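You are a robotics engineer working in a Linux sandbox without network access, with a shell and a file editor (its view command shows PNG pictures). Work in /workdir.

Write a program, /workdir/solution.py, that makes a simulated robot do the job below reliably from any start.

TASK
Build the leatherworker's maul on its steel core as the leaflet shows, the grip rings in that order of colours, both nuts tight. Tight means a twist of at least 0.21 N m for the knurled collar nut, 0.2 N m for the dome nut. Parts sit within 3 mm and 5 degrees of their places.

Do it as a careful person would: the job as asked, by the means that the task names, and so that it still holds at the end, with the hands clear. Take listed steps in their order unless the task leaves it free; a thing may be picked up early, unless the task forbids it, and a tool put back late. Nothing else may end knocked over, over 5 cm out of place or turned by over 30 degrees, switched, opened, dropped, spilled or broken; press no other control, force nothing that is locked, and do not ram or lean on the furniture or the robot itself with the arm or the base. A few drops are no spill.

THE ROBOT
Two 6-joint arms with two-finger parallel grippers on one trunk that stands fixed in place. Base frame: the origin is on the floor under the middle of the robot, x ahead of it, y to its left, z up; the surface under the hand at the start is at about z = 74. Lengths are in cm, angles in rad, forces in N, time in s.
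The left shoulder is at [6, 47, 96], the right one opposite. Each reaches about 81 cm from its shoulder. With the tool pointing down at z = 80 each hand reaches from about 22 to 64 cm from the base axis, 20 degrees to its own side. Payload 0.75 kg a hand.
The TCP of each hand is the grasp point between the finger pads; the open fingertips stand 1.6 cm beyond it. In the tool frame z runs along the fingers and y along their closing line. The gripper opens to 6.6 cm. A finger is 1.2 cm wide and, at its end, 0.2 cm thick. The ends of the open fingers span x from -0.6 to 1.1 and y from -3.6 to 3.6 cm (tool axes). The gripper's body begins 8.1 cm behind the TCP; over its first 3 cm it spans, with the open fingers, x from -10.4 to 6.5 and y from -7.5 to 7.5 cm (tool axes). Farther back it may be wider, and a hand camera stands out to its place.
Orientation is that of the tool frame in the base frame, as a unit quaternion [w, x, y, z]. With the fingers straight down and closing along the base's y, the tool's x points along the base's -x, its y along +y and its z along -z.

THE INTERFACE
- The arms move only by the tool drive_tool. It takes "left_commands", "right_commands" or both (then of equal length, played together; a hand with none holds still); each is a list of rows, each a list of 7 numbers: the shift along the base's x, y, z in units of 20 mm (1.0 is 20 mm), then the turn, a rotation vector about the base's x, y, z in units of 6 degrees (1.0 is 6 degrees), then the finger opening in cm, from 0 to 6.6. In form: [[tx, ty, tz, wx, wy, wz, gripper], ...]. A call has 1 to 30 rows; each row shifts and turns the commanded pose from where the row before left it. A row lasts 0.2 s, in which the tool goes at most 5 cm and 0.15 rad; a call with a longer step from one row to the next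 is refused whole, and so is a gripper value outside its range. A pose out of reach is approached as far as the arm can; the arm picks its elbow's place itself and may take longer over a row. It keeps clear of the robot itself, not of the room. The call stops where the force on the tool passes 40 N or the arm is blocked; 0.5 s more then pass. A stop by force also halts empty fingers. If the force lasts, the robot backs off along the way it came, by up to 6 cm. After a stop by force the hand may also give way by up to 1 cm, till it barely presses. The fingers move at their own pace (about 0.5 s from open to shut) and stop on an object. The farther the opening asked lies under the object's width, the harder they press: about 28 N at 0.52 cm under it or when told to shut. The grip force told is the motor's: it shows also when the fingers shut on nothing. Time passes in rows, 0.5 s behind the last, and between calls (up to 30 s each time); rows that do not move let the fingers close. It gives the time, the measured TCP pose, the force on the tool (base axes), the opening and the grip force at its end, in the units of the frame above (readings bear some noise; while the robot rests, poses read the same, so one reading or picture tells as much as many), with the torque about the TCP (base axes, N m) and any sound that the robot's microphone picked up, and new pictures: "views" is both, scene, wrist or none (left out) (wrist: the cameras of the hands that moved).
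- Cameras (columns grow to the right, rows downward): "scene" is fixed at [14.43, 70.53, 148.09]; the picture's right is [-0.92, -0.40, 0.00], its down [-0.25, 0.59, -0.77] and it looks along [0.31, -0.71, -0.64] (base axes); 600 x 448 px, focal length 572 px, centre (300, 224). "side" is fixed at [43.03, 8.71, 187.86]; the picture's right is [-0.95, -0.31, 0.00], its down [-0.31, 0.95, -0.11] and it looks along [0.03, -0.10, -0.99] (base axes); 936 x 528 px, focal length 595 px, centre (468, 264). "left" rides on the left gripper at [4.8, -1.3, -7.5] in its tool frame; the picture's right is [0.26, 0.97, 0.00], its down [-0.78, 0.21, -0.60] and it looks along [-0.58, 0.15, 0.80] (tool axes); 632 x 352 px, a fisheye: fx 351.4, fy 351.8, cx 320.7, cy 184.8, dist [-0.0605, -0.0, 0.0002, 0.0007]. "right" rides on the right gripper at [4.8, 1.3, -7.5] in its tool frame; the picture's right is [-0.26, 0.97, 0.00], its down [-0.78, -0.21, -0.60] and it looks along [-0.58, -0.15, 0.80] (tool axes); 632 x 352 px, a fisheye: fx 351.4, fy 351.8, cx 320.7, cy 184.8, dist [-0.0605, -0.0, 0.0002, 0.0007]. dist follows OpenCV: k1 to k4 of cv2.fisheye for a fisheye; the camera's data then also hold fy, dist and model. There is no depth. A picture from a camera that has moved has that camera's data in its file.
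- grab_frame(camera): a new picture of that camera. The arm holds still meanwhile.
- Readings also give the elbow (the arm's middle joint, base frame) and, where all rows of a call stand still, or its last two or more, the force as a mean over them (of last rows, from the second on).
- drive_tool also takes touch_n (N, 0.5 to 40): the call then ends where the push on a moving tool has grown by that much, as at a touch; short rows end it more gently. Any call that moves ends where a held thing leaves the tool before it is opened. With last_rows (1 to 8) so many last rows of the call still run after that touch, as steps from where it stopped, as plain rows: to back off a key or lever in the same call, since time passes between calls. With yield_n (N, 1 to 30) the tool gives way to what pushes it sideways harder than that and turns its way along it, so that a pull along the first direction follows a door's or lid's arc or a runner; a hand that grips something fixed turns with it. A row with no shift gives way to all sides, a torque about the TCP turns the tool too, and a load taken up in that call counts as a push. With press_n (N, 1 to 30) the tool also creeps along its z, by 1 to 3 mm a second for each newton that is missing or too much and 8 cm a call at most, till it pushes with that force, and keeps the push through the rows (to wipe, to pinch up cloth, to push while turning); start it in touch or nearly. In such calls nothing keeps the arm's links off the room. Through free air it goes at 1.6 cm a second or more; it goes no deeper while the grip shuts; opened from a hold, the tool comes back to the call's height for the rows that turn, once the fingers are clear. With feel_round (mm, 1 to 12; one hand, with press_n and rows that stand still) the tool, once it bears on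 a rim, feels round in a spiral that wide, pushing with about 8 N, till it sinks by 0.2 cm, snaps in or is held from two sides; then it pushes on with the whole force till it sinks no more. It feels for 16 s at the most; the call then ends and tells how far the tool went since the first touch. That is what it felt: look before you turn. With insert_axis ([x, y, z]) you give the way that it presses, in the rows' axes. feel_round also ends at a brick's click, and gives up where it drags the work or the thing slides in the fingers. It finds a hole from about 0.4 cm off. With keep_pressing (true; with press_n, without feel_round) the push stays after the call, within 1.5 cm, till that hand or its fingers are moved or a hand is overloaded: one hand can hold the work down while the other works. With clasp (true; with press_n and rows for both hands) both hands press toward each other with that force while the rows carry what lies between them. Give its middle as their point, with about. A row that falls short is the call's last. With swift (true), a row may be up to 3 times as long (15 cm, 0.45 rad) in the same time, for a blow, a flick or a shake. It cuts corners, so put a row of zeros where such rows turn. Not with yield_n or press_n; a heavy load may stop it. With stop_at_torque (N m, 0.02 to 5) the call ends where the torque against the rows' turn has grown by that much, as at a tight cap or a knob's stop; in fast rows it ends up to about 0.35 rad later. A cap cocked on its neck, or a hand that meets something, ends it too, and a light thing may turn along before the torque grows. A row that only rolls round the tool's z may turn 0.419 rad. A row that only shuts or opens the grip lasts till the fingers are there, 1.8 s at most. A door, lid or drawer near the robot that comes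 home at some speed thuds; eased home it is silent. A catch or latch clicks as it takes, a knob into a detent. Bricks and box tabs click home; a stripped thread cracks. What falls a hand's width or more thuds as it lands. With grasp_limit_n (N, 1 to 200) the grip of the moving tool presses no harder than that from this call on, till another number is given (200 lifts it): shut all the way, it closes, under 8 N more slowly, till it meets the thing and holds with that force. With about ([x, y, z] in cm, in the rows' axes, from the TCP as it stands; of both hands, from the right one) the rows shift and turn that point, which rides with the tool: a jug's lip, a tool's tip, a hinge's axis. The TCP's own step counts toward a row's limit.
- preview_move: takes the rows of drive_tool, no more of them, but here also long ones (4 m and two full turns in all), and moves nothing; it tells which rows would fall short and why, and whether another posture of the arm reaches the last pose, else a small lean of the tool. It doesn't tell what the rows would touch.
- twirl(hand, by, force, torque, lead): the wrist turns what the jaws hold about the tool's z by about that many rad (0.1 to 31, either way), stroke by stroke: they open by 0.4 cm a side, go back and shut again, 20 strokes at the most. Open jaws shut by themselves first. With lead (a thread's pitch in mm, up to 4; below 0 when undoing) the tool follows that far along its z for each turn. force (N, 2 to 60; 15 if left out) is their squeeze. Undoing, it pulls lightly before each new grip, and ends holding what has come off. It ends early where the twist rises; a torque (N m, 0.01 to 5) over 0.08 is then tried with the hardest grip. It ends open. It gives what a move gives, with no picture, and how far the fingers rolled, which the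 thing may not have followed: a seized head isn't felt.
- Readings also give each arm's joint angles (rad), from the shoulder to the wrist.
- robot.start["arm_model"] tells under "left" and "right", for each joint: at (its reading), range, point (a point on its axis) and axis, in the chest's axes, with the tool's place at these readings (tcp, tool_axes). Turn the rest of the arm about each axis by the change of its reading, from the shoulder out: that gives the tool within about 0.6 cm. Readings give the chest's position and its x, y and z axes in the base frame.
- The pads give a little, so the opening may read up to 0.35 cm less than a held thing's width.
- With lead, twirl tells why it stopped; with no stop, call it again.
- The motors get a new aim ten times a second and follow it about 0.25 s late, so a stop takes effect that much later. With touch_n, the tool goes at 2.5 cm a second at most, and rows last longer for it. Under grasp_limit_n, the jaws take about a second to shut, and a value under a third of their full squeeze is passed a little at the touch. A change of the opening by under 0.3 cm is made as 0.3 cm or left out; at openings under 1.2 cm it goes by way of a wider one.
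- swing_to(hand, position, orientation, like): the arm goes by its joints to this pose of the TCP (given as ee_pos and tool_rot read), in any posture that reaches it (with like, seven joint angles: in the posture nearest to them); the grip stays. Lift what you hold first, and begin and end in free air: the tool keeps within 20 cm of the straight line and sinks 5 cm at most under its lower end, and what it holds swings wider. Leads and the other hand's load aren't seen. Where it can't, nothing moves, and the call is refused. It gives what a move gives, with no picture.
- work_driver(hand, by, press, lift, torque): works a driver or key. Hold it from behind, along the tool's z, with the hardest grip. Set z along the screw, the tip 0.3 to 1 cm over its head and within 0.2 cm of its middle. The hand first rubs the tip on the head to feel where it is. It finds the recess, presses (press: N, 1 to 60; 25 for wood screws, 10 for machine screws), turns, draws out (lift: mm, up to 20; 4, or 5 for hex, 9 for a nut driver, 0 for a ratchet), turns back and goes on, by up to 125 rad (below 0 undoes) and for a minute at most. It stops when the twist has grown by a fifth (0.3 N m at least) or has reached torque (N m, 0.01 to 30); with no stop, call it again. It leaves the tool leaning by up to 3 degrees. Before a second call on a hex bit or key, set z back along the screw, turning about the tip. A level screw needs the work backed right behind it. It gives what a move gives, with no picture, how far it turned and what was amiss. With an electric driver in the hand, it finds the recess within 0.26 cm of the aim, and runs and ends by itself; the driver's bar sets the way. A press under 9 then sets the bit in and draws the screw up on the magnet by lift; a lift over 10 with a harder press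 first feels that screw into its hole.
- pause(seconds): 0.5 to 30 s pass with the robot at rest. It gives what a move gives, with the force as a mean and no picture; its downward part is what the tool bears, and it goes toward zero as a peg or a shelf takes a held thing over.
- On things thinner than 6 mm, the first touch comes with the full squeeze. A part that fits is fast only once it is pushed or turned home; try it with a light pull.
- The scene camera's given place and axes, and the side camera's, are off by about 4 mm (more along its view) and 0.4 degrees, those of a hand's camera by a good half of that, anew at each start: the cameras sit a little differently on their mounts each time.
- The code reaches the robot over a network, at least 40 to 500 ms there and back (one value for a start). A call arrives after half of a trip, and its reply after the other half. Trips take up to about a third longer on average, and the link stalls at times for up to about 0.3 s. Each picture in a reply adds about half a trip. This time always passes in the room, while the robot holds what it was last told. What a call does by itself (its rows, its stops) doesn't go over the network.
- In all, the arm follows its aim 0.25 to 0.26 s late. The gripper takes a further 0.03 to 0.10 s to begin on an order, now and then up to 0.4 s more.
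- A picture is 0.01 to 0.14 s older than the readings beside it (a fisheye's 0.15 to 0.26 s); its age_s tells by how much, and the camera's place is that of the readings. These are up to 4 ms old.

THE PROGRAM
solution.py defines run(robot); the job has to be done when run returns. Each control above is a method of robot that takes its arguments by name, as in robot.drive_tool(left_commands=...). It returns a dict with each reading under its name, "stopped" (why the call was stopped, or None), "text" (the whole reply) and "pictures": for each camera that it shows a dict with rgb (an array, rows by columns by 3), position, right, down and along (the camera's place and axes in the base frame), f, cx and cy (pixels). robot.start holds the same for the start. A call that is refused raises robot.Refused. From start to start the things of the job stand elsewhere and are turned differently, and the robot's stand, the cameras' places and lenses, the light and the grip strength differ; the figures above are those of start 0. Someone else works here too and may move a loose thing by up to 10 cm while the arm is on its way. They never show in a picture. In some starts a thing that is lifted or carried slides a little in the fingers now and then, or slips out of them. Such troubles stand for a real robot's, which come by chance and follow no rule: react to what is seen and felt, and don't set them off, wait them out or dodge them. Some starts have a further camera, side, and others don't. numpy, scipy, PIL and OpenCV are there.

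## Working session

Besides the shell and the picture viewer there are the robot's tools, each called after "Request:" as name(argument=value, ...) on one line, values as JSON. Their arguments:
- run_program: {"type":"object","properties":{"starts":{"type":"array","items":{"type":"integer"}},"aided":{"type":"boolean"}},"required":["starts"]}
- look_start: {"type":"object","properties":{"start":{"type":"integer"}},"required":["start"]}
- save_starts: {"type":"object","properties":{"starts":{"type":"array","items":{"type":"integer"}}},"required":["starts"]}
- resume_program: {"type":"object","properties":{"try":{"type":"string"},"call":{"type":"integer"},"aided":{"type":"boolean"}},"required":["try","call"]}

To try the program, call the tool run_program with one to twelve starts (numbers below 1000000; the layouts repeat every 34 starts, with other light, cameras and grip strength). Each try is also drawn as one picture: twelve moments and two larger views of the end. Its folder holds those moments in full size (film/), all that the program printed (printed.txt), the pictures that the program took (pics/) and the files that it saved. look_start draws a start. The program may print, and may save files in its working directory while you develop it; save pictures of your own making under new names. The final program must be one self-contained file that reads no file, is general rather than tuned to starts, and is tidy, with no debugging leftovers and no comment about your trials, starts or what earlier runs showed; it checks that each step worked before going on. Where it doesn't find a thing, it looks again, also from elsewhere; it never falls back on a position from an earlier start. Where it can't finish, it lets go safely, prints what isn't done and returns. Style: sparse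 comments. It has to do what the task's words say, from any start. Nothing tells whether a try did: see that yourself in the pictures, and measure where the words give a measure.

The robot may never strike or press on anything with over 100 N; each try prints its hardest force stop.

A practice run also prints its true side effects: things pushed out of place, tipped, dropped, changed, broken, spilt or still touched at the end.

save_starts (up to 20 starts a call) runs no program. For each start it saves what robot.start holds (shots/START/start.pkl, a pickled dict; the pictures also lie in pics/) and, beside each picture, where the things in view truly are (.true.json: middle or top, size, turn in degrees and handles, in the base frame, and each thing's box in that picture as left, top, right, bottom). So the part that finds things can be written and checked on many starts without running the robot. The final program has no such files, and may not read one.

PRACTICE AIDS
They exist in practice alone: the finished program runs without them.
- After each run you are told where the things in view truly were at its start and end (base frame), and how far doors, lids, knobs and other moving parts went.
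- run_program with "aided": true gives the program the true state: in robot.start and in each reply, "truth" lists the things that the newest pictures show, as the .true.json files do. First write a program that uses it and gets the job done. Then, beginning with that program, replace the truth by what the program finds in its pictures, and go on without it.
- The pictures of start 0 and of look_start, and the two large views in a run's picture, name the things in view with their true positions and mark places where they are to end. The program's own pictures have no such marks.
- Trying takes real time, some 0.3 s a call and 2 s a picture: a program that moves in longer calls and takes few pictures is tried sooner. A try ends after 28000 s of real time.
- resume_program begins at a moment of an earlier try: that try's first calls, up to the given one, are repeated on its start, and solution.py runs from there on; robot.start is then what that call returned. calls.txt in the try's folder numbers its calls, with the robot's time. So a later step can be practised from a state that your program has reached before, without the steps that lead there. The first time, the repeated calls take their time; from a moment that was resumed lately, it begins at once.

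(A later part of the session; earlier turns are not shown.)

```bash
cd /workdir && cat src/job.py
```

```text
SURVEY = [((24, 40, 100), 0, -5), ((40, 42, 101), -25, -15), ((52, 40, 101), -75, 0), ((38, 22, 102), 5, -12),
          ((33, 7, 101), -10, 0), ((24, 18, 98), -50, 10), ((30, 14, 92), 35, 5), ((31, 33, 90), -35, 20)]
RINGS = [KINDS[colour + " ring"] for colour in "black brown beige red beige red beige brown black".split()]
ORDER = [HEAD, PLATE, COLLAR, *RINGS, KINDS["pommel"], DOME]
TWIST, PAD_FRICTION, LEG = 0.34, 0.0052, 3


class Nut:
    """A nut on the core: how the fingers turn it, the torque of its free run leg by leg, and the strokes it has resisted.

    On its seat it follows the fingers until they slide, and then creeps on by a share with each slow stroke.
    """

    def __init__(self, planner, kind, foot):
        self.kind, self.foot, self.seat = kind, foot, planner.world.seat
        self.lift, self.slip, self.strokes = 0.0, 0.0, 0
        self.grip, self.yaws, self.posture = planner.sweep(kind, foot, self.seat)
        self.idle = [[] for _ in self.yaws[1::LEG]]
        log("sweep", np.degrees(self.grip.tilt), np.degrees(self.yaws[[0, -1]]))

    def height(self):
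        return max(self.foot, self.seat) + self.lift

    def tight(self):
        return self.slip * (1 + (0.08 if self.kind is DOME else 0.04) * (self.strokes - 2)) >= TWIST and self.strokes > 3


class Job:
    def __init__(self, robot):
        self.robot, self.world = robot, World()
        self.arms = [Arm(robot, "left"), Arm(robot, "right")]
        self.stands = {name: Stand() for name in ("scene", "side") if name in robot.start["pictures"]}
        self.planner = self.builder = None
        self.todo, self.offered, self.nut = list(ORDER), False, None

    def picture(self, name, mount):
        return View(self.robot.grab_frame(camera=name)["pictures"][name], mount)

    def look(self, arm):
        return self.picture(arm.name, arm)

    def go(self, arm, q, **options):
        """Take the hand to these joint positions by a free way."""
        for _ in range(0 if q is None else 3):
            path = [q]
            if self.planner:
                path = Room(self.world).route(arm, q, max(arm.width, arm.grip), arm.held and arm.held.solid())
            stopped = arm.travel(path, **options)
            if stopped:
                raise Mishap(f"the {arm.name} arm was stopped: {stopped}")
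            if np.linalg.norm(arm.forward(q)[0] - arm.pose()[0]) < 1.5 and abs(arm.q - q).max() < 0.6:
                return
            log("  again", arm.q, q)
        raise Mishap(f"the {arm.name} arm doesn't get where it is sent")

    def line(self, arm, p, R, pace=0.5, **options):
        """Move the tool straight to a pose. Gives why it stopped, or None."""
        p0, R0 = arm.pose()
        turn, path, q = rotvec(R @ R0.T), [], arm.q
        for t in np.linspace(0, 1, int(max(np.linalg.norm(p - p0) / 1.2, np.linalg.norm(turn) / 0.06)) + 2)[1:]:
            q = arm.solve(p0 + t * (p - p0), rot(t * turn) @ R0, q)
            if q is None:
                raise Mishap(f"a place is out of the {arm.name} arm's reach")
            path.append(q)
        return arm.follow(path, pace, **options)

    def shift(self, arm, d, **options):
        p, R = arm.pose()
        return self.line(arm, p + d, R, **options)

    def park(self, arm):
        home = arm.solve(np.array([22, 2 + 50 * arm.side, 104.0]), tool(0, 0))
        if abs(arm.q - home).max() > 0.1:
            self.go(arm, home)

    def park_both(self):
        for arm in self.arms:
            self.park(arm)

    def clear_for(self, arm):
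        self.park(self.arms[arm is self.arms[0]])

    def survey(self):
        self.park_both()
        views = [self.picture(name, stand) for name, stand in self.stands.items()]
        for arm in self.arms:
            self.clear_for(arm)
            for (x, y, z), yaw, tilt in SURVEY:
                R = tool(np.radians(yaw * arm.side), np.radians(tilt))
                self.go(arm, arm.solve(np.array([x, y * arm.side, z], float), R), still=2)
                views.append(self.look(arm))
            if not self.planner and not arm.find_pads(views[-len(SURVEY):]):
                raise Trouble(f"the {arm.name} hand's fingertips aren't found in its pictures")
        return views

    def get_bearings(self):
        """Find board, core, leaflet and parts, and with them the errors of the arms and cameras."""
        world = self.world
        for arm in self.arms:
            p, R = arm.pose()
            self.go(arm, arm.solve(np.r_[p[:2], max(p[2], 104)], R))
            self.park(arm)
        world.views = self.survey()
        world.calibrate(self.arms)
        world.find_core()
        world.find_leaflet()
        self.planner = Planner(world, self.arms)
        arm = self.builder = self.planner.builder
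        self.clear_for(arm)
        for yaw, tilt in ((0.7, 45), (0.2, 30), (-0.2, 50), (-0.7, 35)):
            p, R = self.planner.on_core(Grip(PLATE, np.radians(tilt)), CORE_TOP + 1, yaw)
            q = arm.solve(p - 5 * unit(R[:, 2] * [1, 1, 0]), R)
            if strain(q) < 2:
                self.go(arm, q, still=2)
                view = self.look(arm)
                world.views.append(view)
                for span in (0.4, 0.15):
                    good = world.sight_core(view, span)
                    world.sight_board(view, 25 * span)
                    world.adjust(rounds=2)
                log("tipview", good, world.core.points(CORE_TOP * UP), view.wobble.x * 100)
                show(view, "tip")
        keep("survey", self)
        world.take_stock(world.views, self.todo)
        log("core", world.core.x[:3], np.degrees(world.core.x[3:]), world.leaflet, [a.pad_shift for a in self.arms])
        world.views = []

    def search(self):
        """Look over the whole table anew, and from closer by if the next part isn't seen."""
        world, kind = self.world, self.todo[0]
        views = self.survey()
        world.take_stock(views, self.todo)
        for x in (34, 50, 66):
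            if not any(part.kind is kind for part in world.parts):
                for y in (-50, -30, -10, 10, 30):
                    arm, P = self.arms[y < 0], np.array([x, y, BOARD])
                    stances = self.planner.stances(arm, P, (24, 32))
                    if stances:
                        self.clear_for(arm)
                        self.go(arm, min(stances, key=first)[1], still=2)
                        views.append(self.look(arm))
                world.take_stock(views, self.todo)

    def locate(self, arm, part, near):
        """A close look at a part; more of them, from other sides, unless it plainly stands as thought."""
        kind, views = part.kind, []
        stances = self.planner.stances(arm, part.centre, np.array([15, 19, 24, 30, 36]) + kind.half)
        if not stances:
            raise Mishap(f"the {kind.name} can't be looked at")
        arm.grip = OPEN
        for count in (1, 2, 3):
            def cost(stance):
                sight = unit(stance[2] - part.centre)
                apart = min([np.linalg.norm(sight - unit(v.cam.c - part.centre)) for v in views], default=1)
                return stance[0] + 0.4 * abs(stance[1] - near).max() - 4 * min(apart, 0.55)
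            self.go(arm, min(stances, key=cost)[1], still=2)
            views.append(self.look(arm))
            fit = part
            if count > 1:
                fit, rests = fit_part(views, kind, part.centre, part.axis), self.world.identify(part.centre, views, [kind])
                log("  free", fit.axis, fit.score)
                fit = max(rests + [fit], key=lambda f: f.score / (1 if f in rests else 1.1))
                log("identify", kind.name, arm.name, fit.centre, fit.axis, fit.scores, [(f.axis.round(1).tolist(), float(round(f.score, 2))) for f in rests])
                for v in views:
                    show(v, "ident", fit)
            if abs(fit.axis[2]) > 0.985 and (count > 1 or kind is not DOME or part.sure):
                fits = [self.world.refind(fit, view) for view in views]
                fit = max(fits, key=lambda f: f.score + 0.1 * (f is fits[0]))
                log("locate", kind.name, arm.name, fit.centre - part.centre, fit.score, fit.seen)
                show(views[fits.index(fit)], "pick", fit)
            if fit is not part and (fit.score > 0.42 or count > 1 and fit.score < 0.15):
                break
        if fit.score < 0.27:
            self.world.parts.remove(part)
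            raise Mishap(f"the {kind.name} isn't where it was")
        part.centre, part.axis, part.sure = fit.centre, fit.axis, True

    def hover(self, arm, p, R):
        self.go(arm, arm.solve(p + 3.5 * UP, R, arm.solve(p, R)), still=2)

    def pick(self, arm, part, grip, frame):
        p, R = grip.on(part.centre, frame)
        arm.grip = grip.width
        self.hover(arm, p, R)
        stopped = self.line(arm, p + 0.4 * UP, R, touch_n=TOUCH)
        arm.settle(p, R, (0.12, 0.12, 0.1), 0.03, 6, touch_n=TOUCH)
        miss = arm.pose()[0] - p
        log(" at", stopped, miss, arm.force, np.degrees(grip.tilt), grip.centre @ grip.R.T, arm.q)
        if np.linalg.norm(miss / [0.6, 0.6, 0.45]) > 1:
            raise Mishap(f"the fingers don't get round the {part.kind.name}")
        arm.set_grip(0)
        log(" width", arm.width, arm.pose()[0] - p, arm.squeeze)
        if abs(arm.misfit(part.kind)) > 0.35:
            raise Mishap(f"the {part.kind.name} isn't between the fingers")
        self.world.parts.remove(part)
        arm.held, grip.centre[1] = grip, 0
        self.line(arm, p + 3.5 * UP, R, still=2)
        self.inspect(arm, self.look(arm))

    def inspect(self, arm, view):
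        """Measure how the part sits in the fingers, where it may have slid."""
        held, kind, (p, R) = arm.held, arm.held.kind, arm.pose()
        if abs(arm.misfit(kind)) > 0.8:
            raise Mishap(f"the {kind.name} has slipped out")
        centre, best = p + R @ held.centre, None
        for reach, turn in ((9, 0), (36, 0), (36, 0.25), (36, -0.25), (45, 0.5), (45, -0.5))[:2 if kind is DOME else None]:
            axis = R @ ry(turn) @ held.axis
            start = slide(view, kind, centre, axis, reach)
            fit = fit_part([view], kind, start, axis, 3 * np.eye(3), 0.03 if kind is DOME else 0.1, anchor=centre)
            if not best or fit.score > max(best.score + (0.12 if turn else 0.04), 0.42 if turn else 0.3):
                best = fit
            if best.score > 0.85 * held.score:
                break
        show(view, "held", best)
        log(" held", ((best.centre - p) @ R - held.centre) @ held.R.T, np.degrees(np.cross(held.axis, best.axis @ R)), best.score, best.seen, arm.width, reach, turn)
        if best.score < 0.12:
            raise Mishap(f"the {kind.name} isn't seen in the fingers")
        if best.score > 0.3:
            held.centre, held.axis, held.score = (best.centre - p) @ R, best.axis @ R, best.score

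    def seat_of(self, kind):
        return self.world.seat + sum(2 * other.half for other in self.todo[:self.todo.index(kind)])

    def set_down(self, arm):
        kind = arm.held.kind
        put = self.planner.puts(arm, arm.held, self.seat_of(kind)) or self.planner.puts(arm, arm.held, None)
        if not put:
            raise Trouble(f"there is no place to set the {kind.name} down")
        part, frame = put
        self.hover(arm, *arm.held.on(part.centre, frame))
        self.inspect(arm, self.look(arm))
        p, R = arm.held.on(part.centre + 0.08 * UP, frame)
        stopped = self.line(arm, p + 0.3 * UP, R, touch_n=TOUCH)
        arm.settle(p, R, (0.5, 0.5, 0.08), 0.05, 4, touch_n=TOUCH)
        log(" put", part.centre, stopped, arm.pose()[0] - p, arm.force)
        miss = arm.pose()[0] - p
        if miss[2] > 0.5 or np.linalg.norm(miss) > 1.5:
            raise Mishap(f"the {kind.name} doesn't get down to its place")
        part.centre[:2] += miss[:2]
        self.release(arm)
        self.shift(arm, 3.5 * UP)
        self.world.parts.append(part)
        part.sure = True
        return part

    def release(self, arm):
        held, arm.held = arm.held, None
        arm.set_grip(max(min(arm.width + 1.3, OPEN), 2 * held.kind.radius + 0.9))

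    def take(self, parts, direct=True):
        """Pick up the handiest of these parts. Gives the arm, and whether the part can go on the core as it is held."""
        choices = [(*self.planner.step(part, self.seat_of(part.kind), direct), part) for part in parts]
        cost, arm, grip, frame, ready, part = min(choices, key=first)
        for _ in range(3):
            log("fetch", part.kind.name, part.centre, part.axis, arm and arm.name, ready, cost, self.builder.reply["clock"])
            eye = arm or min(self.arms, key=lambda a: np.linalg.norm(a.shoulder - part.centre))
            self.clear_for(eye)
            self.locate(eye, part, eye.solve(*grip.on(part.centre, frame)) if arm else eye.q)
            cost, arm, grip, frame, ready = self.planner.step(part, self.seat_of(part.kind), direct, eye)
            if arm is eye:
                self.pick(arm, part, grip, frame)
                return arm, ready
            if not arm:
                break
        return None, False

    def fetch(self, kind):
        """Get a part into the builder's hand; one that it can't take as it lies is first set down for it."""
        for _ in range(6):
            parts = [part for part in self.world.parts if part.kind is kind]
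            if not parts:
                raise Mishap(f"no {kind.name} is found")
            arm, ready = self.take(parts)
            if ready:
                return
            if not arm:
                near = [other for other in self.world.parts
                        if other.kind is not kind and np.linalg.norm(other.centre - parts[0].centre) < 9]
                arm = near and self.take(near, False)[0]
            if not arm:
                raise Mishap(f"no hand can get at the {kind.name}")
            self.set_down(arm)
        raise Mishap(f"the {kind.name} doesn't come to lie well")

    def make_room(self, again):
        """Move away first what the growing maul would put out of reach."""
        world = self.world
        if again:
            self.search()
        for part in [part for part in world.parts if np.linalg.norm(part.centre - world.core.x[:3]) < 16]:
            loose, count = world.parts, len(ORDER) - 1 - ORDER[::-1].index(part.kind)
            world.parts = [other for other in loose if other.kind in ORDER[count:]]
            world.build_up(ORDER[:count])
            later = self.planner.step(part, world.seat)[0]
            world.parts = loose
            world.build_up([])
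            if count and later > 2 * EASY and self.planner.step(part, self.seat_of(part.kind), False)[0] < later - 1:
                arm = self.take([part], False)[0]
                if arm:
                    self.set_down(arm)

    def sight_tip(self, views):
        """The core has some play in its socket: find anew how it leans."""
        core = self.world.core
        core.guess, core.spread = core.x.copy(), np.array([0.02, 0.02, 1e-3, 0.004, 0.004, 1e-4])
        before = core.points(CORE_TOP * UP)
        for span in (0.35, 0.12):
            good = [self.world.sight_core(view, span, max(self.world.seat + 0.2, CORE_TOP - 7)) for view in views]
            self.world.adjust(views, 2)
        log(" tip", np.array(good), core.points(CORE_TOP * UP), (core.points(CORE_TOP * UP) - before) @ rz(self.planner.bearing))
        if self.world.stack and self.world.seat < CORE_TOP - 3.5 and max(good) < 0.1:
            raise Mishap("the core isn't seen in its place")

    def held_foot(self, arm):
        """The middle of the held part's lower face, from the core's foot."""
        p, R = arm.pose()
        foot = p + R @ (arm.held.centre - arm.held.kind.half * arm.held.axis)
        return (foot - self.world.core.x[:3]) @ rot(self.world.core.x[3:])

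    def sink(self, end):
        """Lower the held part by the shoulder alone, which keeps it over the tip."""
        arm = self.builder
        for _ in range(9):
            log("  sink", (self.held_foot(arm) - CORE_TOP * UP) @ rz(self.planner.bearing), arm.force @ rz(self.planner.bearing))
            if self.held_foot(arm)[2] < end or arm.force[2] > BEARING:
                break
            arm.nudge(np.array([0, 0.25 / -jacobian(arm.q)[2, 1], 0, 0, 0, 0]), touch_n=TOUCH)

    def engage(self, yaw):
        """Bring the held part's bore over the core's tip."""
        arm, held, planner = self.builder, self.builder.held, self.planner
        over = arm.solve(*planner.on_core(held, CORE_TOP + 1.5, yaw))
        sides = [arm.solve(*planner.on_core(held, CORE_TOP + 2.2, yaw + turn), over) for turn in (-0.7, 0.7)] + [over]
        self.go(arm, min(sides, key=lambda q: strain(q) + (0 if q is None else 2 * (q is over) + 0.2 * abs(q - arm.q).max())), still=2)
        views = [self.look(arm)]
        self.inspect(arm, views[0])
        for offset in ((0, 0), (0.14, 0), (-0.14, 0), (0, 0.12), (0, -0.12), (0.28, 0), (-0.28, 0), (0, 0)):
            self.line(arm, *planner.on_core(held, CORE_TOP + 1.1, yaw), pace=0.8, still=2)
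            views[1:] = [self.look(arm)]
            self.inspect(arm, views[1])
            self.sight_tip(views)
            p, R = planner.on_core(held, CORE_TOP + 0.5, yaw)
            ok = arm.settle(p + rz(planner.bearing + yaw) @ [*offset, 0], R, (0.04, 0.04, 0.22), 0.015)
            log(" over", ok, offset, np.degrees(yaw), arm.q)
            self.offered = True
            self.sink(CORE_TOP - 0.7)
            self.inspect(arm, self.look(arm))
            at = self.held_foot(arm) - CORE_TOP * UP
            log(" in", at, arm.force)
            if at[2] < (-0.13 if held.kind is DOME else -0.4) and np.linalg.norm(at[:2]) < 0.65:
                return
            self.shift(arm, 1.2 * UP)
        raise Mishap(f"the {held.kind.name} doesn't go onto the core")

    def lower(self, yaw, end):
        """Slide the held part down the core, with a little shift if it catches."""
        arm, held = self.builder, self.builder.held
        for offset in ((0, 0, 0), (0.15, 0, 0), (-0.15, 0, 0), (0, 0.15, 0), (0, -0.15, 0)):
            start = self.held_foot(arm)[2]
            for foot in np.linspace(start, end + 0.5, int((start - end) / 5) + 2)[1:]:
                p, R = self.planner.on_core(held, foot, yaw)
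                stopped = self.line(arm, p + offset, R, touch_n=25)
                log(" down", foot, stopped, arm.pose()[0] - p, arm.force)
                if stopped or arm.pose()[0][2] > p[2] + 1:
                    break
            self.inspect(arm, self.look(arm))
            if self.held_foot(arm)[2] < end + 1.2:
                arm.settle(*self.planner.on_core(held, end + 0.15, yaw), (0.15, 0.15, 0.12), 0.04, 4, touch_n=TOUCH)
            log(" end", self.held_foot(arm) - end * UP, arm.force)
            if self.held_foot(arm)[2] < end + 0.6:
                return
            self.shift(arm, 0.6 * UP)
        raise Mishap(f"the {held.kind.name} doesn't slide down the core")

    def start_nut(self, yaw):
        """Turn the held nut until its thread has caught."""
        arm, held = self.builder, self.builder.held
        yaws = yaw - np.radians(np.arange(0, 76, 7.5))
        path = self.planner.arc(held, self.held_foot(arm)[2], yaws, arm.q, held.kind.pitch)
        stopped = arm.follow(list(takewhile(lambda q: strain(q) < 1, path[1:])), free=False)
        log(" start", len(path), stopped, self.held_foot(arm), arm.force, arm.torque)
        if self.held_foot(arm)[2] > CORE_TOP - 0.05:
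            raise Mishap(f"the {held.kind.name}'s thread doesn't catch")

    def back_off(self, arm):
        p, R = arm.pose()
        ways = [up * UP - back * unit(R[:, 2] * [1, 1, 0]) for back in (4.5, 3.2, 2) for up in (1, 2.5, 0.2)]
        self.shift(arm, next((d for d in ways if arm.solve(p + d, R, arm.q) is not None), ways[0]), still=2)

    def foot_of(self, kind, foot, view):
        """How high up the core a part is seen that is thought to stand about so high, and how well."""
        core, fits = self.world.core, []
        axis = rot(core.x[3:])[:, 2]
        for height in foot + np.array([0, -0.2, 0.2]):
            centre = core.points((height + kind.half) * UP)
            fits.append(fit_part([view], kind, centre, axis, np.diag([8, 8, 0.3]), 0.002, (7, 5, 3, 2, 1.5)))
        fit = max(fits, key=lambda f: f.score + 0.03 * (f is fits[0]))
        show(view, "seat", fit)
        log(" foot", kind.name, foot, fit.centre - core.points((foot + kind.half) * UP), fit.score, fit.seen)
        return (fit.centre - core.x[:3]) @ axis - kind.half, fit.score

    def find_on_core(self, kind, low, high, here=False):
        """The height between these two at which a part is seen on the core, from up to three sides; else None."""
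        arm, planner = self.builder, self.planner
        self.clear_for(arm)
        for yaw in [None] * here + [0.6, -0.6, 0]:
            if yaw is not None:
                p, R = planner.on_core(Grip(kind, np.radians(55)), high, yaw)
                q = arm.solve(p + 1.5 * UP - 6 * unit(R[:, 2] * [1, 1, 0]), R)
                if q is None:
                    continue
                arm.grip = OPEN
                self.go(arm, q, still=2)
            view = self.look(arm)
            heights = np.linspace(low, high, int((high - low) / 0.45) + 1)
            foot, score = max((self.foot_of(kind, height, view) for height in heights), key=lambda f: f[1])
            if score > 0.25 and low - 0.25 < foot < high + 0.25:
                return foot
        return None

    def grasp_nut(self, nut):
        """Shut the fingers on a nut on the core, a little higher or lower where they meet something else."""
        arm = self.builder
        for _ in range(4):
            p, R = self.planner.on_core(nut.grip, nut.height(), nut.yaws[0])
            arm.settle(p, R, (0.1, 0.1, 0.1), 0.04, 4)
            log("  grasp", nut.foot, nut.lift, arm.pose()[0] - p, arm.reply["clock"])
            if np.linalg.norm(arm.pose()[0] - p) < 0.3:
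                arm.set_grip(0)
                if abs(arm.misfit(nut.kind)) < 0.25:
                    nut.slip = max(nut.slip, PAD_FRICTION * nut.kind.radius * arm.squeeze)
                    return
                log("  misfit", arm.width)
                nut.lift = np.clip(nut.lift + 0.1 * np.sign(arm.misfit(nut.kind)), -0.4, 0.4)
                arm.set_grip(nut.grip.width)
        raise Mishap(f"the fingers don't get round the {nut.kind.name} on the core")

    def turn(self, nut, path):
        """Turn the nut along these joint positions. Gives the torque against the turn."""
        if self.builder.follow(path, 1.5, free=False):
            raise Mishap(f"the turning of the {nut.kind.name} is stopped")
        return self.builder.torque[2]

    def run_down(self, nut):
        """A long stroke, in legs, since a nut that has stopped would roll out of the fingers. Gives whether it resists."""
        arm, near = self.builder, nut.foot < nut.seat + 0.35
        path = self.planner.arc(nut.grip, nut.height(), nut.yaws, arm.q, nut.kind.pitch * (nut.foot > nut.seat))
        rises = []
        for k, idle in zip(range(1, len(path), LEG), nut.idle):
            torque = self.turn(nut, path[k:k + LEG])
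            rises.append(round(float(torque - np.median(idle or [0])), 2))
            if arm.misfit(nut.kind) < -0.25 or near and idle and torque > np.median(idle) + 0.4 * nut.slip:
                log("    resists", rises, arm.width)
                return True
            if len(idle) < 9:
                idle.append(torque)
        log("    run", rises, arm.width, arm.force)
        nut.strokes = 0
        return False

    def pull_tight(self, nut):
        """A short, slow stroke. Gives whether the nut resists it."""
        arm, torques = self.builder, []
        path = self.planner.arc(nut.grip, nut.height(), np.linspace(nut.yaws[0], nut.yaws[LEG], 46), arm.q)
        for k in range(1, len(path), 15):
            torques.append(self.turn(nut, path[k:k + 15]))
            if arm.misfit(nut.kind) < -0.2:
                break
        log("    slow", np.array(torques) - np.median(nut.idle[0]), arm.width, arm.force, nut.slip, nut.strokes, sounds(arm))
        return np.mean(torques) > np.median(nut.idle[0] or torques) + 0.3 * nut.slip

    def tighten(self, nut):
        """Turn a nut down stroke by stroke, and on its seat until its twist is reckoned to be enough."""
        arm, planner, grip, kind = self.builder, self.planner, nut.grip, nut.kind
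        p, R = planner.on_core(grip, nut.height(), nut.yaws[0])
        arm.grip = grip.width
        self.go(arm, arm.solve(p - 4 * R[:, 2], R, nut.posture))
        self.line(arm, p, R, still=2)
        slow, unseen = 2 * (nut.strokes > 0), 0
        for _ in range(int(9 / kind.pitch / np.ptp(nut.yaws)) + 50):
            if not slow:
                seen, score = self.foot_of(kind, nut.foot, self.look(arm))
                nut.foot += 0.3 * np.clip(seen - nut.foot, -0.2, 0.2) * (score > 0.25)
                unseen = (unseen + 1) * (score < 0.1)
                if unseen > 2:
                    raise Mishap(f"the {kind.name} isn't seen on the core")
            self.grasp_nut(nut)
            start = planner.yaw_of(arm)
            if slow and self.pull_tight(nut):
                nut.foot, nut.strokes, slow = nut.seat, nut.strokes + 1, 2
            else:
                slow = slow - 1 if slow else 2 * self.run_down(nut)
                nut.foot -= kind.pitch * (start - planner.yaw_of(arm)) / (2 * np.pi)
            arm.set_grip(grip.width)
            if nut.tight():
                return self.back_off(arm)
            back = nut.yaws[nut.yaws > planner.yaw_of(arm) + 0.05][::-1]
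            if arm.follow(planner.arc(grip, nut.height(), back, arm.q), 2, still=2):
                raise Mishap(f"the hand catches on the {kind.name}")
        raise Trouble(f"the {kind.name} doesn't come tight")

    def check_last(self):
        for part in self.world.stack[-1:]:
            foot = self.world.seat - 2 * part.kind.half
            if self.find_on_core(part.kind, foot, foot) is None:
                raise Mishap(f"the {part.kind.name} is no longer seen in its place on the core")

    def mount(self, again):
        """Put the next part on the core. After a mishap it may be there already."""
        arm, kind, seat = self.builder, self.todo[0], self.world.seat
        end = {COLLAR: SHANK_TOP - 0.1, DOME: CORE_TOP - 0.25}.get(kind, seat)
        foot = self.find_on_core(kind, seat, end) if self.offered else None
        if foot is None:
            if again:
                self.check_last()
                self.search()
            self.fetch(kind)
            yaw = self.planner.heading(arm.held, Room(self.world), end)[1]
            if yaw is None:
                raise Mishap(f"the {kind.name} can't be put on as it is held")
            self.engage(yaw)
            self.start_nut(yaw) if kind is DOME else self.lower(yaw, end)
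            self.release(arm)
            self.back_off(arm)
            foot = self.find_on_core(kind, end, end, True)
        if foot is not None and kind.pitch:
            self.nut = self.nut or Nut(self.planner, kind, foot)
            self.nut.foot = foot
            self.tighten(self.nut)
            foot = self.find_on_core(kind, seat, seat, True)
            self.nut.strokes *= foot is not None
        if foot is None:
            raise Mishap(f"the {kind.name} isn't seen in its place")

    def recover(self):
        """Free the hands after a mishap."""
        for arm in self.arms:
            p = arm.pose()[0]
            at_core = np.linalg.norm((p - self.world.core.x[:3])[:2]) < 4 and p[2] < BOARD + CORE_TOP + 7
            holds = arm.held and abs(arm.misfit(arm.held.kind)) < 0.8
            if holds and not (at_core and self.held_foot(arm)[2] < CORE_TOP - 0.13):
                self.shift(arm, 2 * UP)
                self.set_down(arm)
            elif at_core or p[2] < BOARD + 7:
                arm.held = None
                arm.set_grip(max(arm.grip, arm.width + 1.2))
                self.back_off(arm) if at_core else self.shift(arm, 4 * UP)
            arm.held, arm.grip = None, OPEN

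    def persist(self, action):
        for attempt in range(6):
            try:
                if attempt:
                    self.recover()
                return action(attempt > 0)
            except Mishap as mishap:
                log("MISHAP", traceback.format_exc(limit=-2))
                reason = mishap
        raise reason

    def build(self):
        self.persist(self.make_room)
        for count in range(1, len(ORDER) + 1):
            self.offered, self.nut = False, None
            self.persist(self.mount)
            self.world.build_up(ORDER[:count])
            self.todo = ORDER[count:]
        self.persist(lambda again: self.park_both())

    def let_go(self):
        """Leave the hands empty and clear of the work, as far as they can be."""
        for _ in range(3 if self.planner else 0):
            try:
                self.recover()
                return self.park_both()
            except (Trouble, self.robot.Refused) as trouble:
                print(f"While letting go: {trouble}.")


def run(robot):
    job = Job(robot)
    try:
        job.get_bearings()
        job.build()
    except Exception as trouble:
        log(traceback.format_exc())
        job.let_go()
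        print(f"Stopped: {trouble}. Not done: {', '.join(kind.name for kind in job.todo) or 'parking the hands'}.")
    else:
        print("The maul is built and both nuts are tight.")
```

```bash
cd /workdir && cat src/plan.py src/kin.py
```

```text
def first(entry):
    return entry[0]


def solid(points):
    points = np.array(points, float)
    return points, np.unique(ConvexHull(points).equations.round(6), axis=0)


def box(*spans):
    return solid([(x, y, z) for x in spans[0] for y in spans[1] for z in spans[2]])


TIP, EASY = (-0.3, 1.0), 3.3
FINGER = solid([(x, y, z) for z, xs, thick in ((1.6, TIP, 0.25), (-4.5, (-2.9, 2.9), 2.3), (-7.5, (-2.9, 2.9), 2.3))
                for x in xs for y in (0, thick)])
BODY = [box((-2.7, 2.3), (-7.5, 7.5), (-9.8, -7.4)), box((-3.8, 2), (-2.2, 2.2), (-13.4, -9)),
        box((-3.5, 3), (-3, 3), (-23, -13.4)), box((-10.6, -3.7), (-2.5, 2.5), (-13.6, -9.4)),
        box((2, 6.4), (-2.4, 2.4), (-9.4, -6.7))]


def shell(kind, centre, axis):
    """Points on a part's surface."""
    u, v = across(axis)
    circle = np.outer(np.cos(ANGLES[::3]), u) + np.outer(np.sin(ANGLES[::3]), v)
    heights = np.linspace(-kind.half, kind.half, 2 + int(kind.half))
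    rings = [kind.radius * circle + h * axis for h in heights] + [0.5 * kind.radius * circle[::2] + kind.half * axis]
    return centre + np.vstack(rings)


class Room:
    """What the hand has to stay clear of."""

    def __init__(self, world, without=None):
        self.world = world
        core = world.core
        rod = core.points(np.outer(np.arange(0.5, CORE_TOP, 0.5), UP))
        socket = core.x[:3] + np.c_[3.8 * np.cos(ANGLES[::2]), 3.8 * np.sin(ANGLES[::2]), np.full(24, 0.7)]
        rim = world.board.points(board_rim(1.0)[0])
        parts = [shell(p.kind, p.centre, p.axis) for p in world.parts + world.stack if p is not without]
        self.points = np.vstack([rod, socket, rim, *parts])
        self.radii = np.r_[np.where(rod[:, 2] < BOARD + SHANK_TOP, SHANK, ROD), np.zeros(len(self.points) - len(rod))]

    def gap(self, arm, q, width, held=None, floor=0.0):
        """The least distance of the hand, the forearm and a held part; floor is added to that from the table."""
        p, R = arm.forward(q)
        near = np.linalg.norm(self.points - p, axis=1) < 28
        local, radii = (self.points[near] - p) @ R, self.radii[near]
        jaw = np.c_[local[:, 0], abs(local[:, 1]) - width / 2, local[:, 2]]
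        pieces = BODY + ([held] if held else [])
        gaps = [(local @ planes[:, :3].T + planes[:, 3]).max(1) for _, planes in pieces]
        gaps.append((jaw @ FINGER[1][:, :3].T + FINGER[1][:, 3]).max(1))
        gap = (np.min(gaps, 0) - radii).min(initial=9)
        wrist = p - HAND * R[:, 2]
        back = -(rz(q[0]) @ ry(q[1] + q[2]))[:, 2]
        d = self.points[:45] - wrist
        gap = min(gap, np.linalg.norm(d - np.outer(np.clip(d @ back, 0, FOREARM), back), axis=1).min() - 4)
        tips = FINGER[0] + [0, width / 2, 0]
        P = p + np.vstack([tips, tips * [1, -1, 1]] + [corners for corners, _ in pieces]) @ R.T
        return min(gap, (P[:, 2] - self.world.surface(P)).min() + floor, self.world.within(P).min())

    def passable(self, arm, path, width, held, margin):
        for a, b in zip(path, path[1:]):
            count = int(max(abs(b - a)[:3].max() * 50, abs(b - a)[3:].max() * 16)) + 2
            if any(self.gap(arm, q, width, held) < margin for q in np.linspace(a, b, count)):
                return False
        return True

    def link(self, arm, start, goal, width, held):
        """Joint positions that lead to the goal: straight, else over raised or drawn-back places; or None."""
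        def aside(q, height, back):
            p, R = arm.forward(q)
            p = np.r_[p[:2] - back * unit(p[:2] - arm.shoulder[:2]), max(p[2] + 1, height)]
            return arm.solve(p, R, q)
        least = min(self.gap(arm, q, width, held) for q in (start, goal))
        ways = [[]]
        for back, height in product((0, 6, 14), (85, 92, 102, 106)):
            up, down = aside(start, height, back), aside(goal, height, back)
            ways += [[up], [down], [up, down], [aside(start, 85, 0), up, down, aside(goal, 85, 0)]]
        ways = [[start, *way, goal] for way in ways if all(q is not None for q in way)]
        ways.sort(key=lambda way: abs(np.diff(way, axis=0) * [2, 2, 2, 1, 1, 1]).max(1).sum() + 0.05 * len(way))
        for margin, way in product((2.0, 1.0, 0.4), ways):
            if self.passable(arm, way, width, held, min(margin, least - 0.1 / margin)):
                return way[1:]
        return None

    def roam(self, arm, start, goal, width, held):
        """Joint positions that lead to the goal over random postures near the two ends' own; or None."""
        rng, trees = np.random.default_rng(0), ([[start]], [[goal]])
        low, high = np.maximum(np.minimum(start, goal) - 0.4, LOW), np.minimum(np.maximum(start, goal) + 0.4, HIGH)
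        margin = min(1.2, *(self.gap(arm, q, width, held) - 0.1 for q in (start, goal)))
        for k in range(800):
            own, other, aim = trees[k % 2], trees[1 - k % 2], rng.uniform(low, high)
            way = min(own, key=lambda way: np.linalg.norm(way[-1] - aim))
            q = way[-1] + 0.4 * (aim - way[-1])
            if self.gap(arm, q, width, held) > margin + 0.3 and self.passable(arm, [way[-1], q], width, held, margin):
                own.append(way + [q])
                rest = min(other, key=lambda way: np.linalg.norm(way[-1] - q))
                if self.passable(arm, [q, rest[-1]], width, held, margin):
                    return (own[-1] + rest[::-1])[::-1 if k % 2 else 1][1:]
        return None

    def escape(self, arm, q, width, held):
        """Small steps from a narrow place up into the open."""
        steps = np.array(list(product((-1, 0, 1), repeat=4))) @ np.diag([0.01, 0.015, 0.025, 0, 0.03, 0])[[0, 1, 2, 4]]
        path = [q]
        while len(path) < 40 and self.gap(arm, path[-1], width, held) < 2:
            near = [q for q in path[-1] + steps if (q > LOW).all() and (q < HIGH).all() and q[2] > 0.45]
            path.append(max(near + path[-1:], key=lambda q: self.gap(arm, q, width, held) + 0.2 * arm.forward(q)[0][2]))
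        return path

    def route(self, arm, goal, width, held=None):
        out, into = [arm.q], [goal]
        for find in (self.link, self.link, self.roam):
            way = find(arm, out[-1], into[-1], width, held)
            if way:
                return out[1:] + way + into[-2::-1]
            out, into = (self.escape(arm, q, width, held) for q in (arm.q, goal))
        raise Mishap(f"the {arm.name} arm finds no free way")


def strain(q):
    """How awkward a posture is: near the wrist's dead point, a joint's end or full stretch."""
    if q is None:
        return np.inf
    slack = np.minimum(q - LOW, HIGH - q).min()
    return 6 * max(0, 0.3 - abs(q[4])) + 6 * max(0, 0.2 - slack) + 3 * max(0, 0.75 - q[2]) + 0.05 * q[3] ** 2


def align(a, b):
    """The least turn that takes direction a to b."""
    c = np.cross(a, b)
    return rot(unit(c) * np.arctan2(np.linalg.norm(c), a @ b))


def frames(axis, step=10):
    """Frames round an axis, as columns: heading, closing line, axis. The first has a level closing line."""
    level = unit(np.cross(axis, [1.0, 0, 0] if abs(axis[2]) > 0.99 else -UP))
    return [np.c_[np.cross(level, axis), level, axis] @ rz(a) for a in np.radians(np.arange(0, 360, step))]


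class Grip:
    """A part between the fingers: its middle and axis in the tool's frame.

    The tool leans by tilt against the part's axis, and the fingers' leading corner lies by the axis, near the
    part's far face. Past a quarter turn they come from below, and end where a dome begins. With aside (1 or -1)
    the part lies by one finger of the wide open hand, which draws it to the middle as it shuts.
    """

    def __init__(self, kind, tilt, depth=0.0, aside=0):
        self.kind, self.tilt, self.R = kind, tilt, tool(0, tilt)
        corners = np.array([[x, 0, 1.6] for x in TIP]) @ self.R.T
        share = np.clip(0.5 + np.tan(tilt), 0, 1)
        bite = {HEAD: 3.6, DOME: 0.16}.get(kind, 0.22)
        rise = bite - kind.half - corners[:, 2].min() if np.cos(tilt) > 0 else 0.1 - corners[:, 2].max()
        self.axis, self.width, self.score = self.R[2], OPEN if aside else min(2 * kind.radius + 1.2, OPEN), 0.45
        off = aside * (OPEN / 2 - kind.radius - 0.45)
        self.centre = -np.array([depth - corners[:, 0] @ [1 - share, share], off, rise]) @ self.R

    def solid(self):
        return solid(shell(self.kind, self.centre, self.axis)[::2])

    def on(self, centre, frame):
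        """The tool's pose with the part at this middle, in this frame."""
        R = frame @ self.R
        R = align(R @ self.axis, frame[:, 2]) @ R
        return centre - R @ self.centre, R


class Planner:
    """Chooses grips, places and postures."""

    def __init__(self, world, arms):
        self.world, self.arms = world, arms
        self.builder = min(arms, key=lambda arm: np.linalg.norm(arm.shoulder - world.core.x[:3]))
        self.bearing = np.arctan2(*(world.core.x[:2] - self.builder.shoulder[:2])[::-1])

    def on_core(self, grip, foot, yaw):
        """The tool's pose with the part's foot so high up the core."""
        core = self.world.core
        return grip.on(core.points((foot + grip.kind.half) * UP), rot(core.x[3:]) @ rz(self.bearing + yaw))

    def yaw_of(self, arm):
        along = arm.pose()[1][:, 2]
        return wrap(np.arctan2(along[1], along[0]) - self.bearing)

    def stances(self, arm, P, distances):
        """Joints from which the hand's camera sees a place between the open fingers: cost, joints, camera's place."""
        room, found = Room(self.world), []
        bearing = np.arctan2(*(P[:2] - arm.shoulder[:2])[::-1])
        sight, eye = unit([-0.42, 0.1 * arm.side, 0.9]), np.array([4.8, -1.3 * arm.side, -7.5])
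        tall = room.points[room.points[:, 2] > P[2] + 1]
        for distance in distances:
            for tilt in np.radians([-25, -10, 5, 20, 35]):
                for off in np.radians([0, -25, 25, -55, 55]):
                    R = tool(bearing + off, tilt)
                    camera = P - R @ sight * distance
                    q = arm.solve(camera - R @ eye, R)
                    if strain(q) < 1.5 and room.gap(arm, q, OPEN) > 1.5:
                        hidden = np.linalg.norm(np.linspace(camera, P, 25)[:-5, None] - tall, axis=2).min(initial=9)
                        found.append((strain(q) + distance / 10 + max(0, 2.5 - hidden), q, camera))
        return found

    def reach(self, arm, room, grip, centre, turns):
        """The cheapest of these frames in which the hand can come down on a part, as cost and frame."""
        ways = []
        for frame in turns:
            p, R = grip.on(centre, frame)
            q = arm.solve(p, R) if R[2, 2] < -0.3 else None
            over = None if q is None else arm.solve(p + 3.5 * UP, R, q)
            if over is not None:
                cost = strain(q) + strain(over) + 4 * abs(R[2, 1]) + 0.15 * abs(q[3]) + 0.1 * q[5] ** 2
                ways.append((cost, frame, q, over))
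        best = (np.inf, None)
        for cost, frame, q, over in sorted(ways, key=first):
            if cost < best[0]:
                gap = min(room.gap(arm, k, grip.width, floor=0.75) for k in (q, over))
                if gap > 0:
                    best = min(best, (cost + 2 * max(0, 0.95 - gap) + 15 * max(0, 0.45 - gap), frame), key=first)
        return best

    def heading(self, grip, room, seat):
        """The cheapest heading with which a part held so goes from over the tip down to its seat, and the cost."""
        arm, best = self.builder, (np.inf, None)
        for yaw in np.radians([0, -10, 10, -20, 20, -30, 30, -40, 40, -50, 50, -60, 60]):
            cost, q = 0.3 * yaw ** 2, None
            for foot in np.linspace(CORE_TOP + 1.5, seat, 6):
                before, q = q, arm.solve(*self.on_core(grip, foot, yaw), q)
                cost += strain(q) / 2
                if q is None or cost > best[0]:
                    break
                cost += 0 if before is None else 0.3 * abs(q - before).max()
            else:
                gap = room.gap(arm, q, grip.width, floor=1)
                if gap > 0.05:
                    best = min(best, (cost + 3 * max(0, 0.6 - gap), yaw), key=first)
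        return best

    def axes(self, part):
        """The directions that may count as a part's up."""
        return [part.axis] if part.kind is DOME else [part.axis, -part.axis]

    def takes(self, part, seat, without=None):
        """The cheapest way for the builder to take a part straight to the core: cost, grip, frame."""
        room, best = Room(self.world, without or part), (np.inf, None, None)
        if part.kind is DOME and part.axis[2] < 0.97:
            return best
        for tilt in np.radians([60, 65] if part.kind is HEAD else [30, 35, 40, 45, 50, 60, 70, 80]):
            grip = Grip(part.kind, tilt)
            cost, frame = self.reach(self.builder, room, grip, part.centre, [f for a in self.axes(part) for f in frames(a)])
            if cost < best[0]:
                best = min(best, (cost + self.heading(grip, room, seat)[0] + tilt, grip, frame), key=first)
        return best

    def lifts(self, part, without=None, fine=False):
        """Ways for either arm to take a part in order to stand it up; a part on its head goes on its side first."""
        room, ways = Room(self.world, without or part), []
        turns = [f for a in self.axes(part) for f in frames(a, 3 if fine else 10)]
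        if max(a[2] for a in self.axes(part)) < -0.4:
            tilts = [130, 135, 140, -130, -135, -140]
        elif abs(part.axis[2]) < 0.4:
            tilts = [40, 45, 50, -40, -45]
        else:
            tilts = np.arange(-47.5, 56, 2.5) if fine else [0, 15, 30, 40, 50, -20, -40]
        for arm, tilt in product(self.arms, np.radians(tilts)):
            deepest = np.clip(0.45 / np.tan(1.22 - abs(tilt)), 0, 1.2)
            for depth, aside in product((0, deepest), (-1, 0, 1)) if fine else [(0, 0)]:
                grip = Grip(part.kind, tilt, depth * np.sign(tilt), aside)
                cost, frame = self.reach(arm, room, grip, part.centre, turns)
                if frame is not None:
                    cost += 0.3 * (arm is not self.builder) + 0.5 * abs(tilt - 0.3) + 0.5 * abs(aside) + depth
                    ways.append((cost, arm, grip, frame))
        return ways

    def spots(self, kind, room, near):
        """Free, flat places before the builder, best first."""
        core = self.world.core.x[:3]
        P = grid(27, 56, core[1] - 32, core[1] + 24, 0, 2.0).reshape(-1, 3)
        P[:, 2] = self.world.surface(P)
        others = room.points[room.points[:, 2] > BOARD + 0.05]
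        free = np.linalg.norm(P[:, None, :2] - others[:, :2], axis=2).min(1) - kind.radius
        cost = 0.5 * np.maximum(0, 6 - free) + 0.03 * np.linalg.norm(P - near, axis=1)
        cost += 0.1 * np.maximum(0, abs(np.linalg.norm((P - self.builder.shoulder)[:, :2], axis=1) - 50) - 8)
        cost += 0.2 * np.maximum(0, 14 - np.linalg.norm(P - core, axis=1))
        good = (free > 2) & (abs(self.world.off_board(P)) > kind.radius + 2)
        return P[good][np.argsort(cost[good])]

    def puts(self, arm, grip, seat, without=None):
        """Where to set down a part held so, that it can go on to its seat, if one is given: the part there, the frame."""
        room, kind, upright = Room(self.world, without), grip.kind, np.cos(grip.tilt) > 0
        turns = frames(UP) if upright else [f @ ry(a) for f in frames(UP) for a in (np.pi / 2, -np.pi / 2)]
        tried = []
        for P in self.spots(kind, room, without.centre if without else arm.pose()[0]):
            if len(tried) < 30 and all(np.linalg.norm(P - other) > 3 for other in tried):
                tried.append(P)
                centre = P + UP * (kind.half if upright else kind.radius)
                cost, frame = self.reach(arm, room, grip, centre, turns)
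                if cost < (3 if seat else np.inf):
                    part = Fit(kind, centre, frame[:, 2])
                    if not seat or (self.takes(part, seat, without)[0] < EASY if upright else self.lifts(part, without)):
                        return part, frame
        return None

    def step(self, part, seat, direct=True, keen=None):
        """The next move with a part: cost, arm, grip, frame, and whether it goes straight to the core.

        The keen arm, which has just looked at the part, is preferred.
        """
        bias = {arm: float(keen not in (None, arm)) for arm in self.arms}
        cost, grip, frame = self.takes(part, seat) if direct else (np.inf, None, None)
        best = cost + bias[self.builder], grip and self.builder, grip, frame, True
        for fine, limit in ((False, EASY), (True, 2 * EASY)):
            ways = self.lifts(part, fine=fine) if best[0] > limit else []
            for cost, arm, grip, frame in sorted(ways, key=lambda way: way[0] + bias[way[1]])[:8]:
                if cost + bias[arm] + EASY - 0.5 < best[0] and self.puts(arm, grip, seat, part):
                    best = cost + bias[arm] + EASY, arm, grip, frame, False
                    break
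        return best

    def arc(self, grip, foot, yaws, near=None, pitch=0.0):
        """Joint positions that carry the fingers round a nut on the core, as far as the arm can follow."""
        path = []
        for yaw in yaws:
            near = self.builder.solve(*self.on_core(grip, foot + pitch * (yaw - yaws[0]) / (2 * np.pi), yaw), near)
            if near is None:
                break
            path.append(near)
        return path

    def sweep(self, kind, foot, seat):
        """The grip and the headings, clockwise, that give a nut's longest clear stroke, and the first posture."""
        arm, room, best = self.builder, Room(self.world), (0, None, [], None)
        for tilt in np.radians(np.arange(25, 81, 5)):
            grip, halves = Grip(kind, tilt, 0.43 * np.sin(tilt)), []
            for way in (1, -1):
                yaws, half = way * np.radians(np.arange(0, 76, 7.5)), []
                for yaw, high, low in zip(yaws, self.arc(grip, foot, yaws), self.arc(grip, seat, yaws)):
                    jump = abs(low - half[-1][1]).max() if half else 0
                    if max(strain(high), strain(low)) > 0.5 or jump > 0.42 or room.gap(arm, low, grip.width) < 0.02:
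                        break
                    half.append((yaw, low))
                halves.append(half)
            stroke = halves[0][::-1] + halves[1][1:]
            if len(stroke) >= 5:
                best = max(best, (len(stroke) + tilt, grip, np.array([yaw for yaw, _ in stroke]), stroke[0][1]), key=first)
        if not best[1]:
            raise Trouble(f"there is no room to turn the {kind.name}")
        return best[1:]
from itertools import product, takewhile

import cv2
import numpy as np
from scipy.spatial import ConvexHull
from scipy.spatial.transform import Rotation

UP = np.array([0.0, 0.0, 1.0])
OPEN = 6.6


def unit(v):
    v = np.asarray(v, float)
    return v / max(np.linalg.norm(v), 1e-12)


def rot(v):
    return cv2.Rodrigues(np.asarray(v, float))[0]


def rotvec(R):
    return Rotation.from_matrix(R).as_rotvec()


def rz(a):
    c, s = np.cos(a), np.sin(a)
    return np.array([[c, -s, 0], [s, c, 0], [0, 0, 1.0]])


def ry(a):
    c, s = np.cos(a), np.sin(a)
    return np.array([[c, 0, s], [0, 1.0, 0], [-s, 0, c]])


def tool(yaw, tilt):
    """Tool axes with a level closing line, the fingers leaning by tilt toward the heading yaw."""
    return rz(yaw) @ ry(np.pi - tilt)


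def wrap(a):
    return (a + np.pi) % (2 * np.pi) - np.pi


UPPER, ELBOW_OFFSET, FOREARM, HAND = 30.0, 6.0, 30.0, 20.0
LOW = np.array([-3.05, -1.81, 0.035, -3.05, -1.83, -3.05])
HIGH = np.array([3.05, 1.22, 3.10, 3.05, 2.19, 3.05])


def fk(shoulder, q):
    """TCP and tool axes; q is in the right arm's sense of turning."""
    A = rz(q[0]) @ ry(q[1])
    B = A @ ry(q[2])
    R = B @ rz(q[3]) @ ry(q[4]) @ rz(q[5])
    return shoulder + A @ [ELBOW_OFFSET, 0, UPPER] + B[:, 2] * FOREARM + R[:, 2] * HAND, R


def ik(shoulder, p, R, near=None):
    w = p - R[:, 2] * HAND - shoulder
    r, d, a = np.hypot(w[0], w[1]), np.linalg.norm(w), np.hypot(UPPER, ELBOW_OFFSET)
    c = (d * d - a * a - FOREARM ** 2) / (2 * a * FOREARM)
    if abs(c) >= 1:
        return None
    bend, crook = np.arccos(c), np.arctan2(ELBOW_OFFSET, UPPER)
    q0 = np.arctan2(w[1], w[0])
    q1 = np.arctan2(r, w[2]) - np.arctan2(FOREARM * np.sin(bend), a + FOREARM * c) - crook
    q2 = bend + crook
    M = (rz(q0) @ ry(q1 + q2)).T @ R
    q4 = np.arccos(np.clip(M[2, 2], -1, 1))
    q3, q5 = np.arctan2(M[1, 2], M[0, 2]), np.arctan2(M[2, 1], -M[2, 0])
    both = [np.array([q0, q1, q2, q3, q4, q5]),
            np.array([q0, q1, q2, wrap(q3 + np.pi), -q4, wrap(q5 + np.pi)])]
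    return min(both, key=lambda q: abs(q[3] - (0 if near is None else near[3])))


class Cam:
    def __init__(self, pic, R=None, c=None):
        self.pic = pic
        self.R = np.c_[pic["right"], pic["down"], pic["along"]] if R is None else R
        if R is None:
            u, _, vt = np.linalg.svd(self.R)
            self.R = u @ vt
        self.c = np.array(pic["position"], float) if c is None else c
        self.k = pic["dist"] if pic.get("model") == "fisheye" else None
        self.f = np.array([pic["f"], pic.get("fy", pic["f"])])
        self.o = np.array([pic["cx"], pic["cy"]])

    def bent(self, t):
        t2 = t * t
        return t * (1 + t2 * (self.k[0] + t2 * (self.k[1] + t2 * (self.k[2] + t2 * self.k[3]))))

    def project(self, P):
        q = (np.asarray(P, float) - self.c) @ self.R
        if self.k is None:
            return self.o + self.f * q[..., :2] / np.maximum(q[..., 2:], 1e-3)
        r = np.maximum(np.hypot(q[..., 0], q[..., 1]), 1e-9)
        return self.o + self.f * q[..., :2] * (self.bent(np.arctan2(r, q[..., 2])) / r)[..., None]

    def ray(self, uv):
        m = (np.asarray(uv, float) - self.o) / self.f
        r = np.maximum(np.linalg.norm(m, axis=-1, keepdims=True), 1e-9)
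        if self.k is None:
            t = np.arctan(r)
        else:
            t = r.copy()
            for _ in range(6):
                t += r - self.bent(t)
        return np.concatenate([m / r * np.sin(t), np.cos(t)], axis=-1) @ self.R.T

    def on_level(self, uv, z):
        d = self.ray(uv)
        return self.c + d * ((z - self.c[2]) / d[..., 2:])
```

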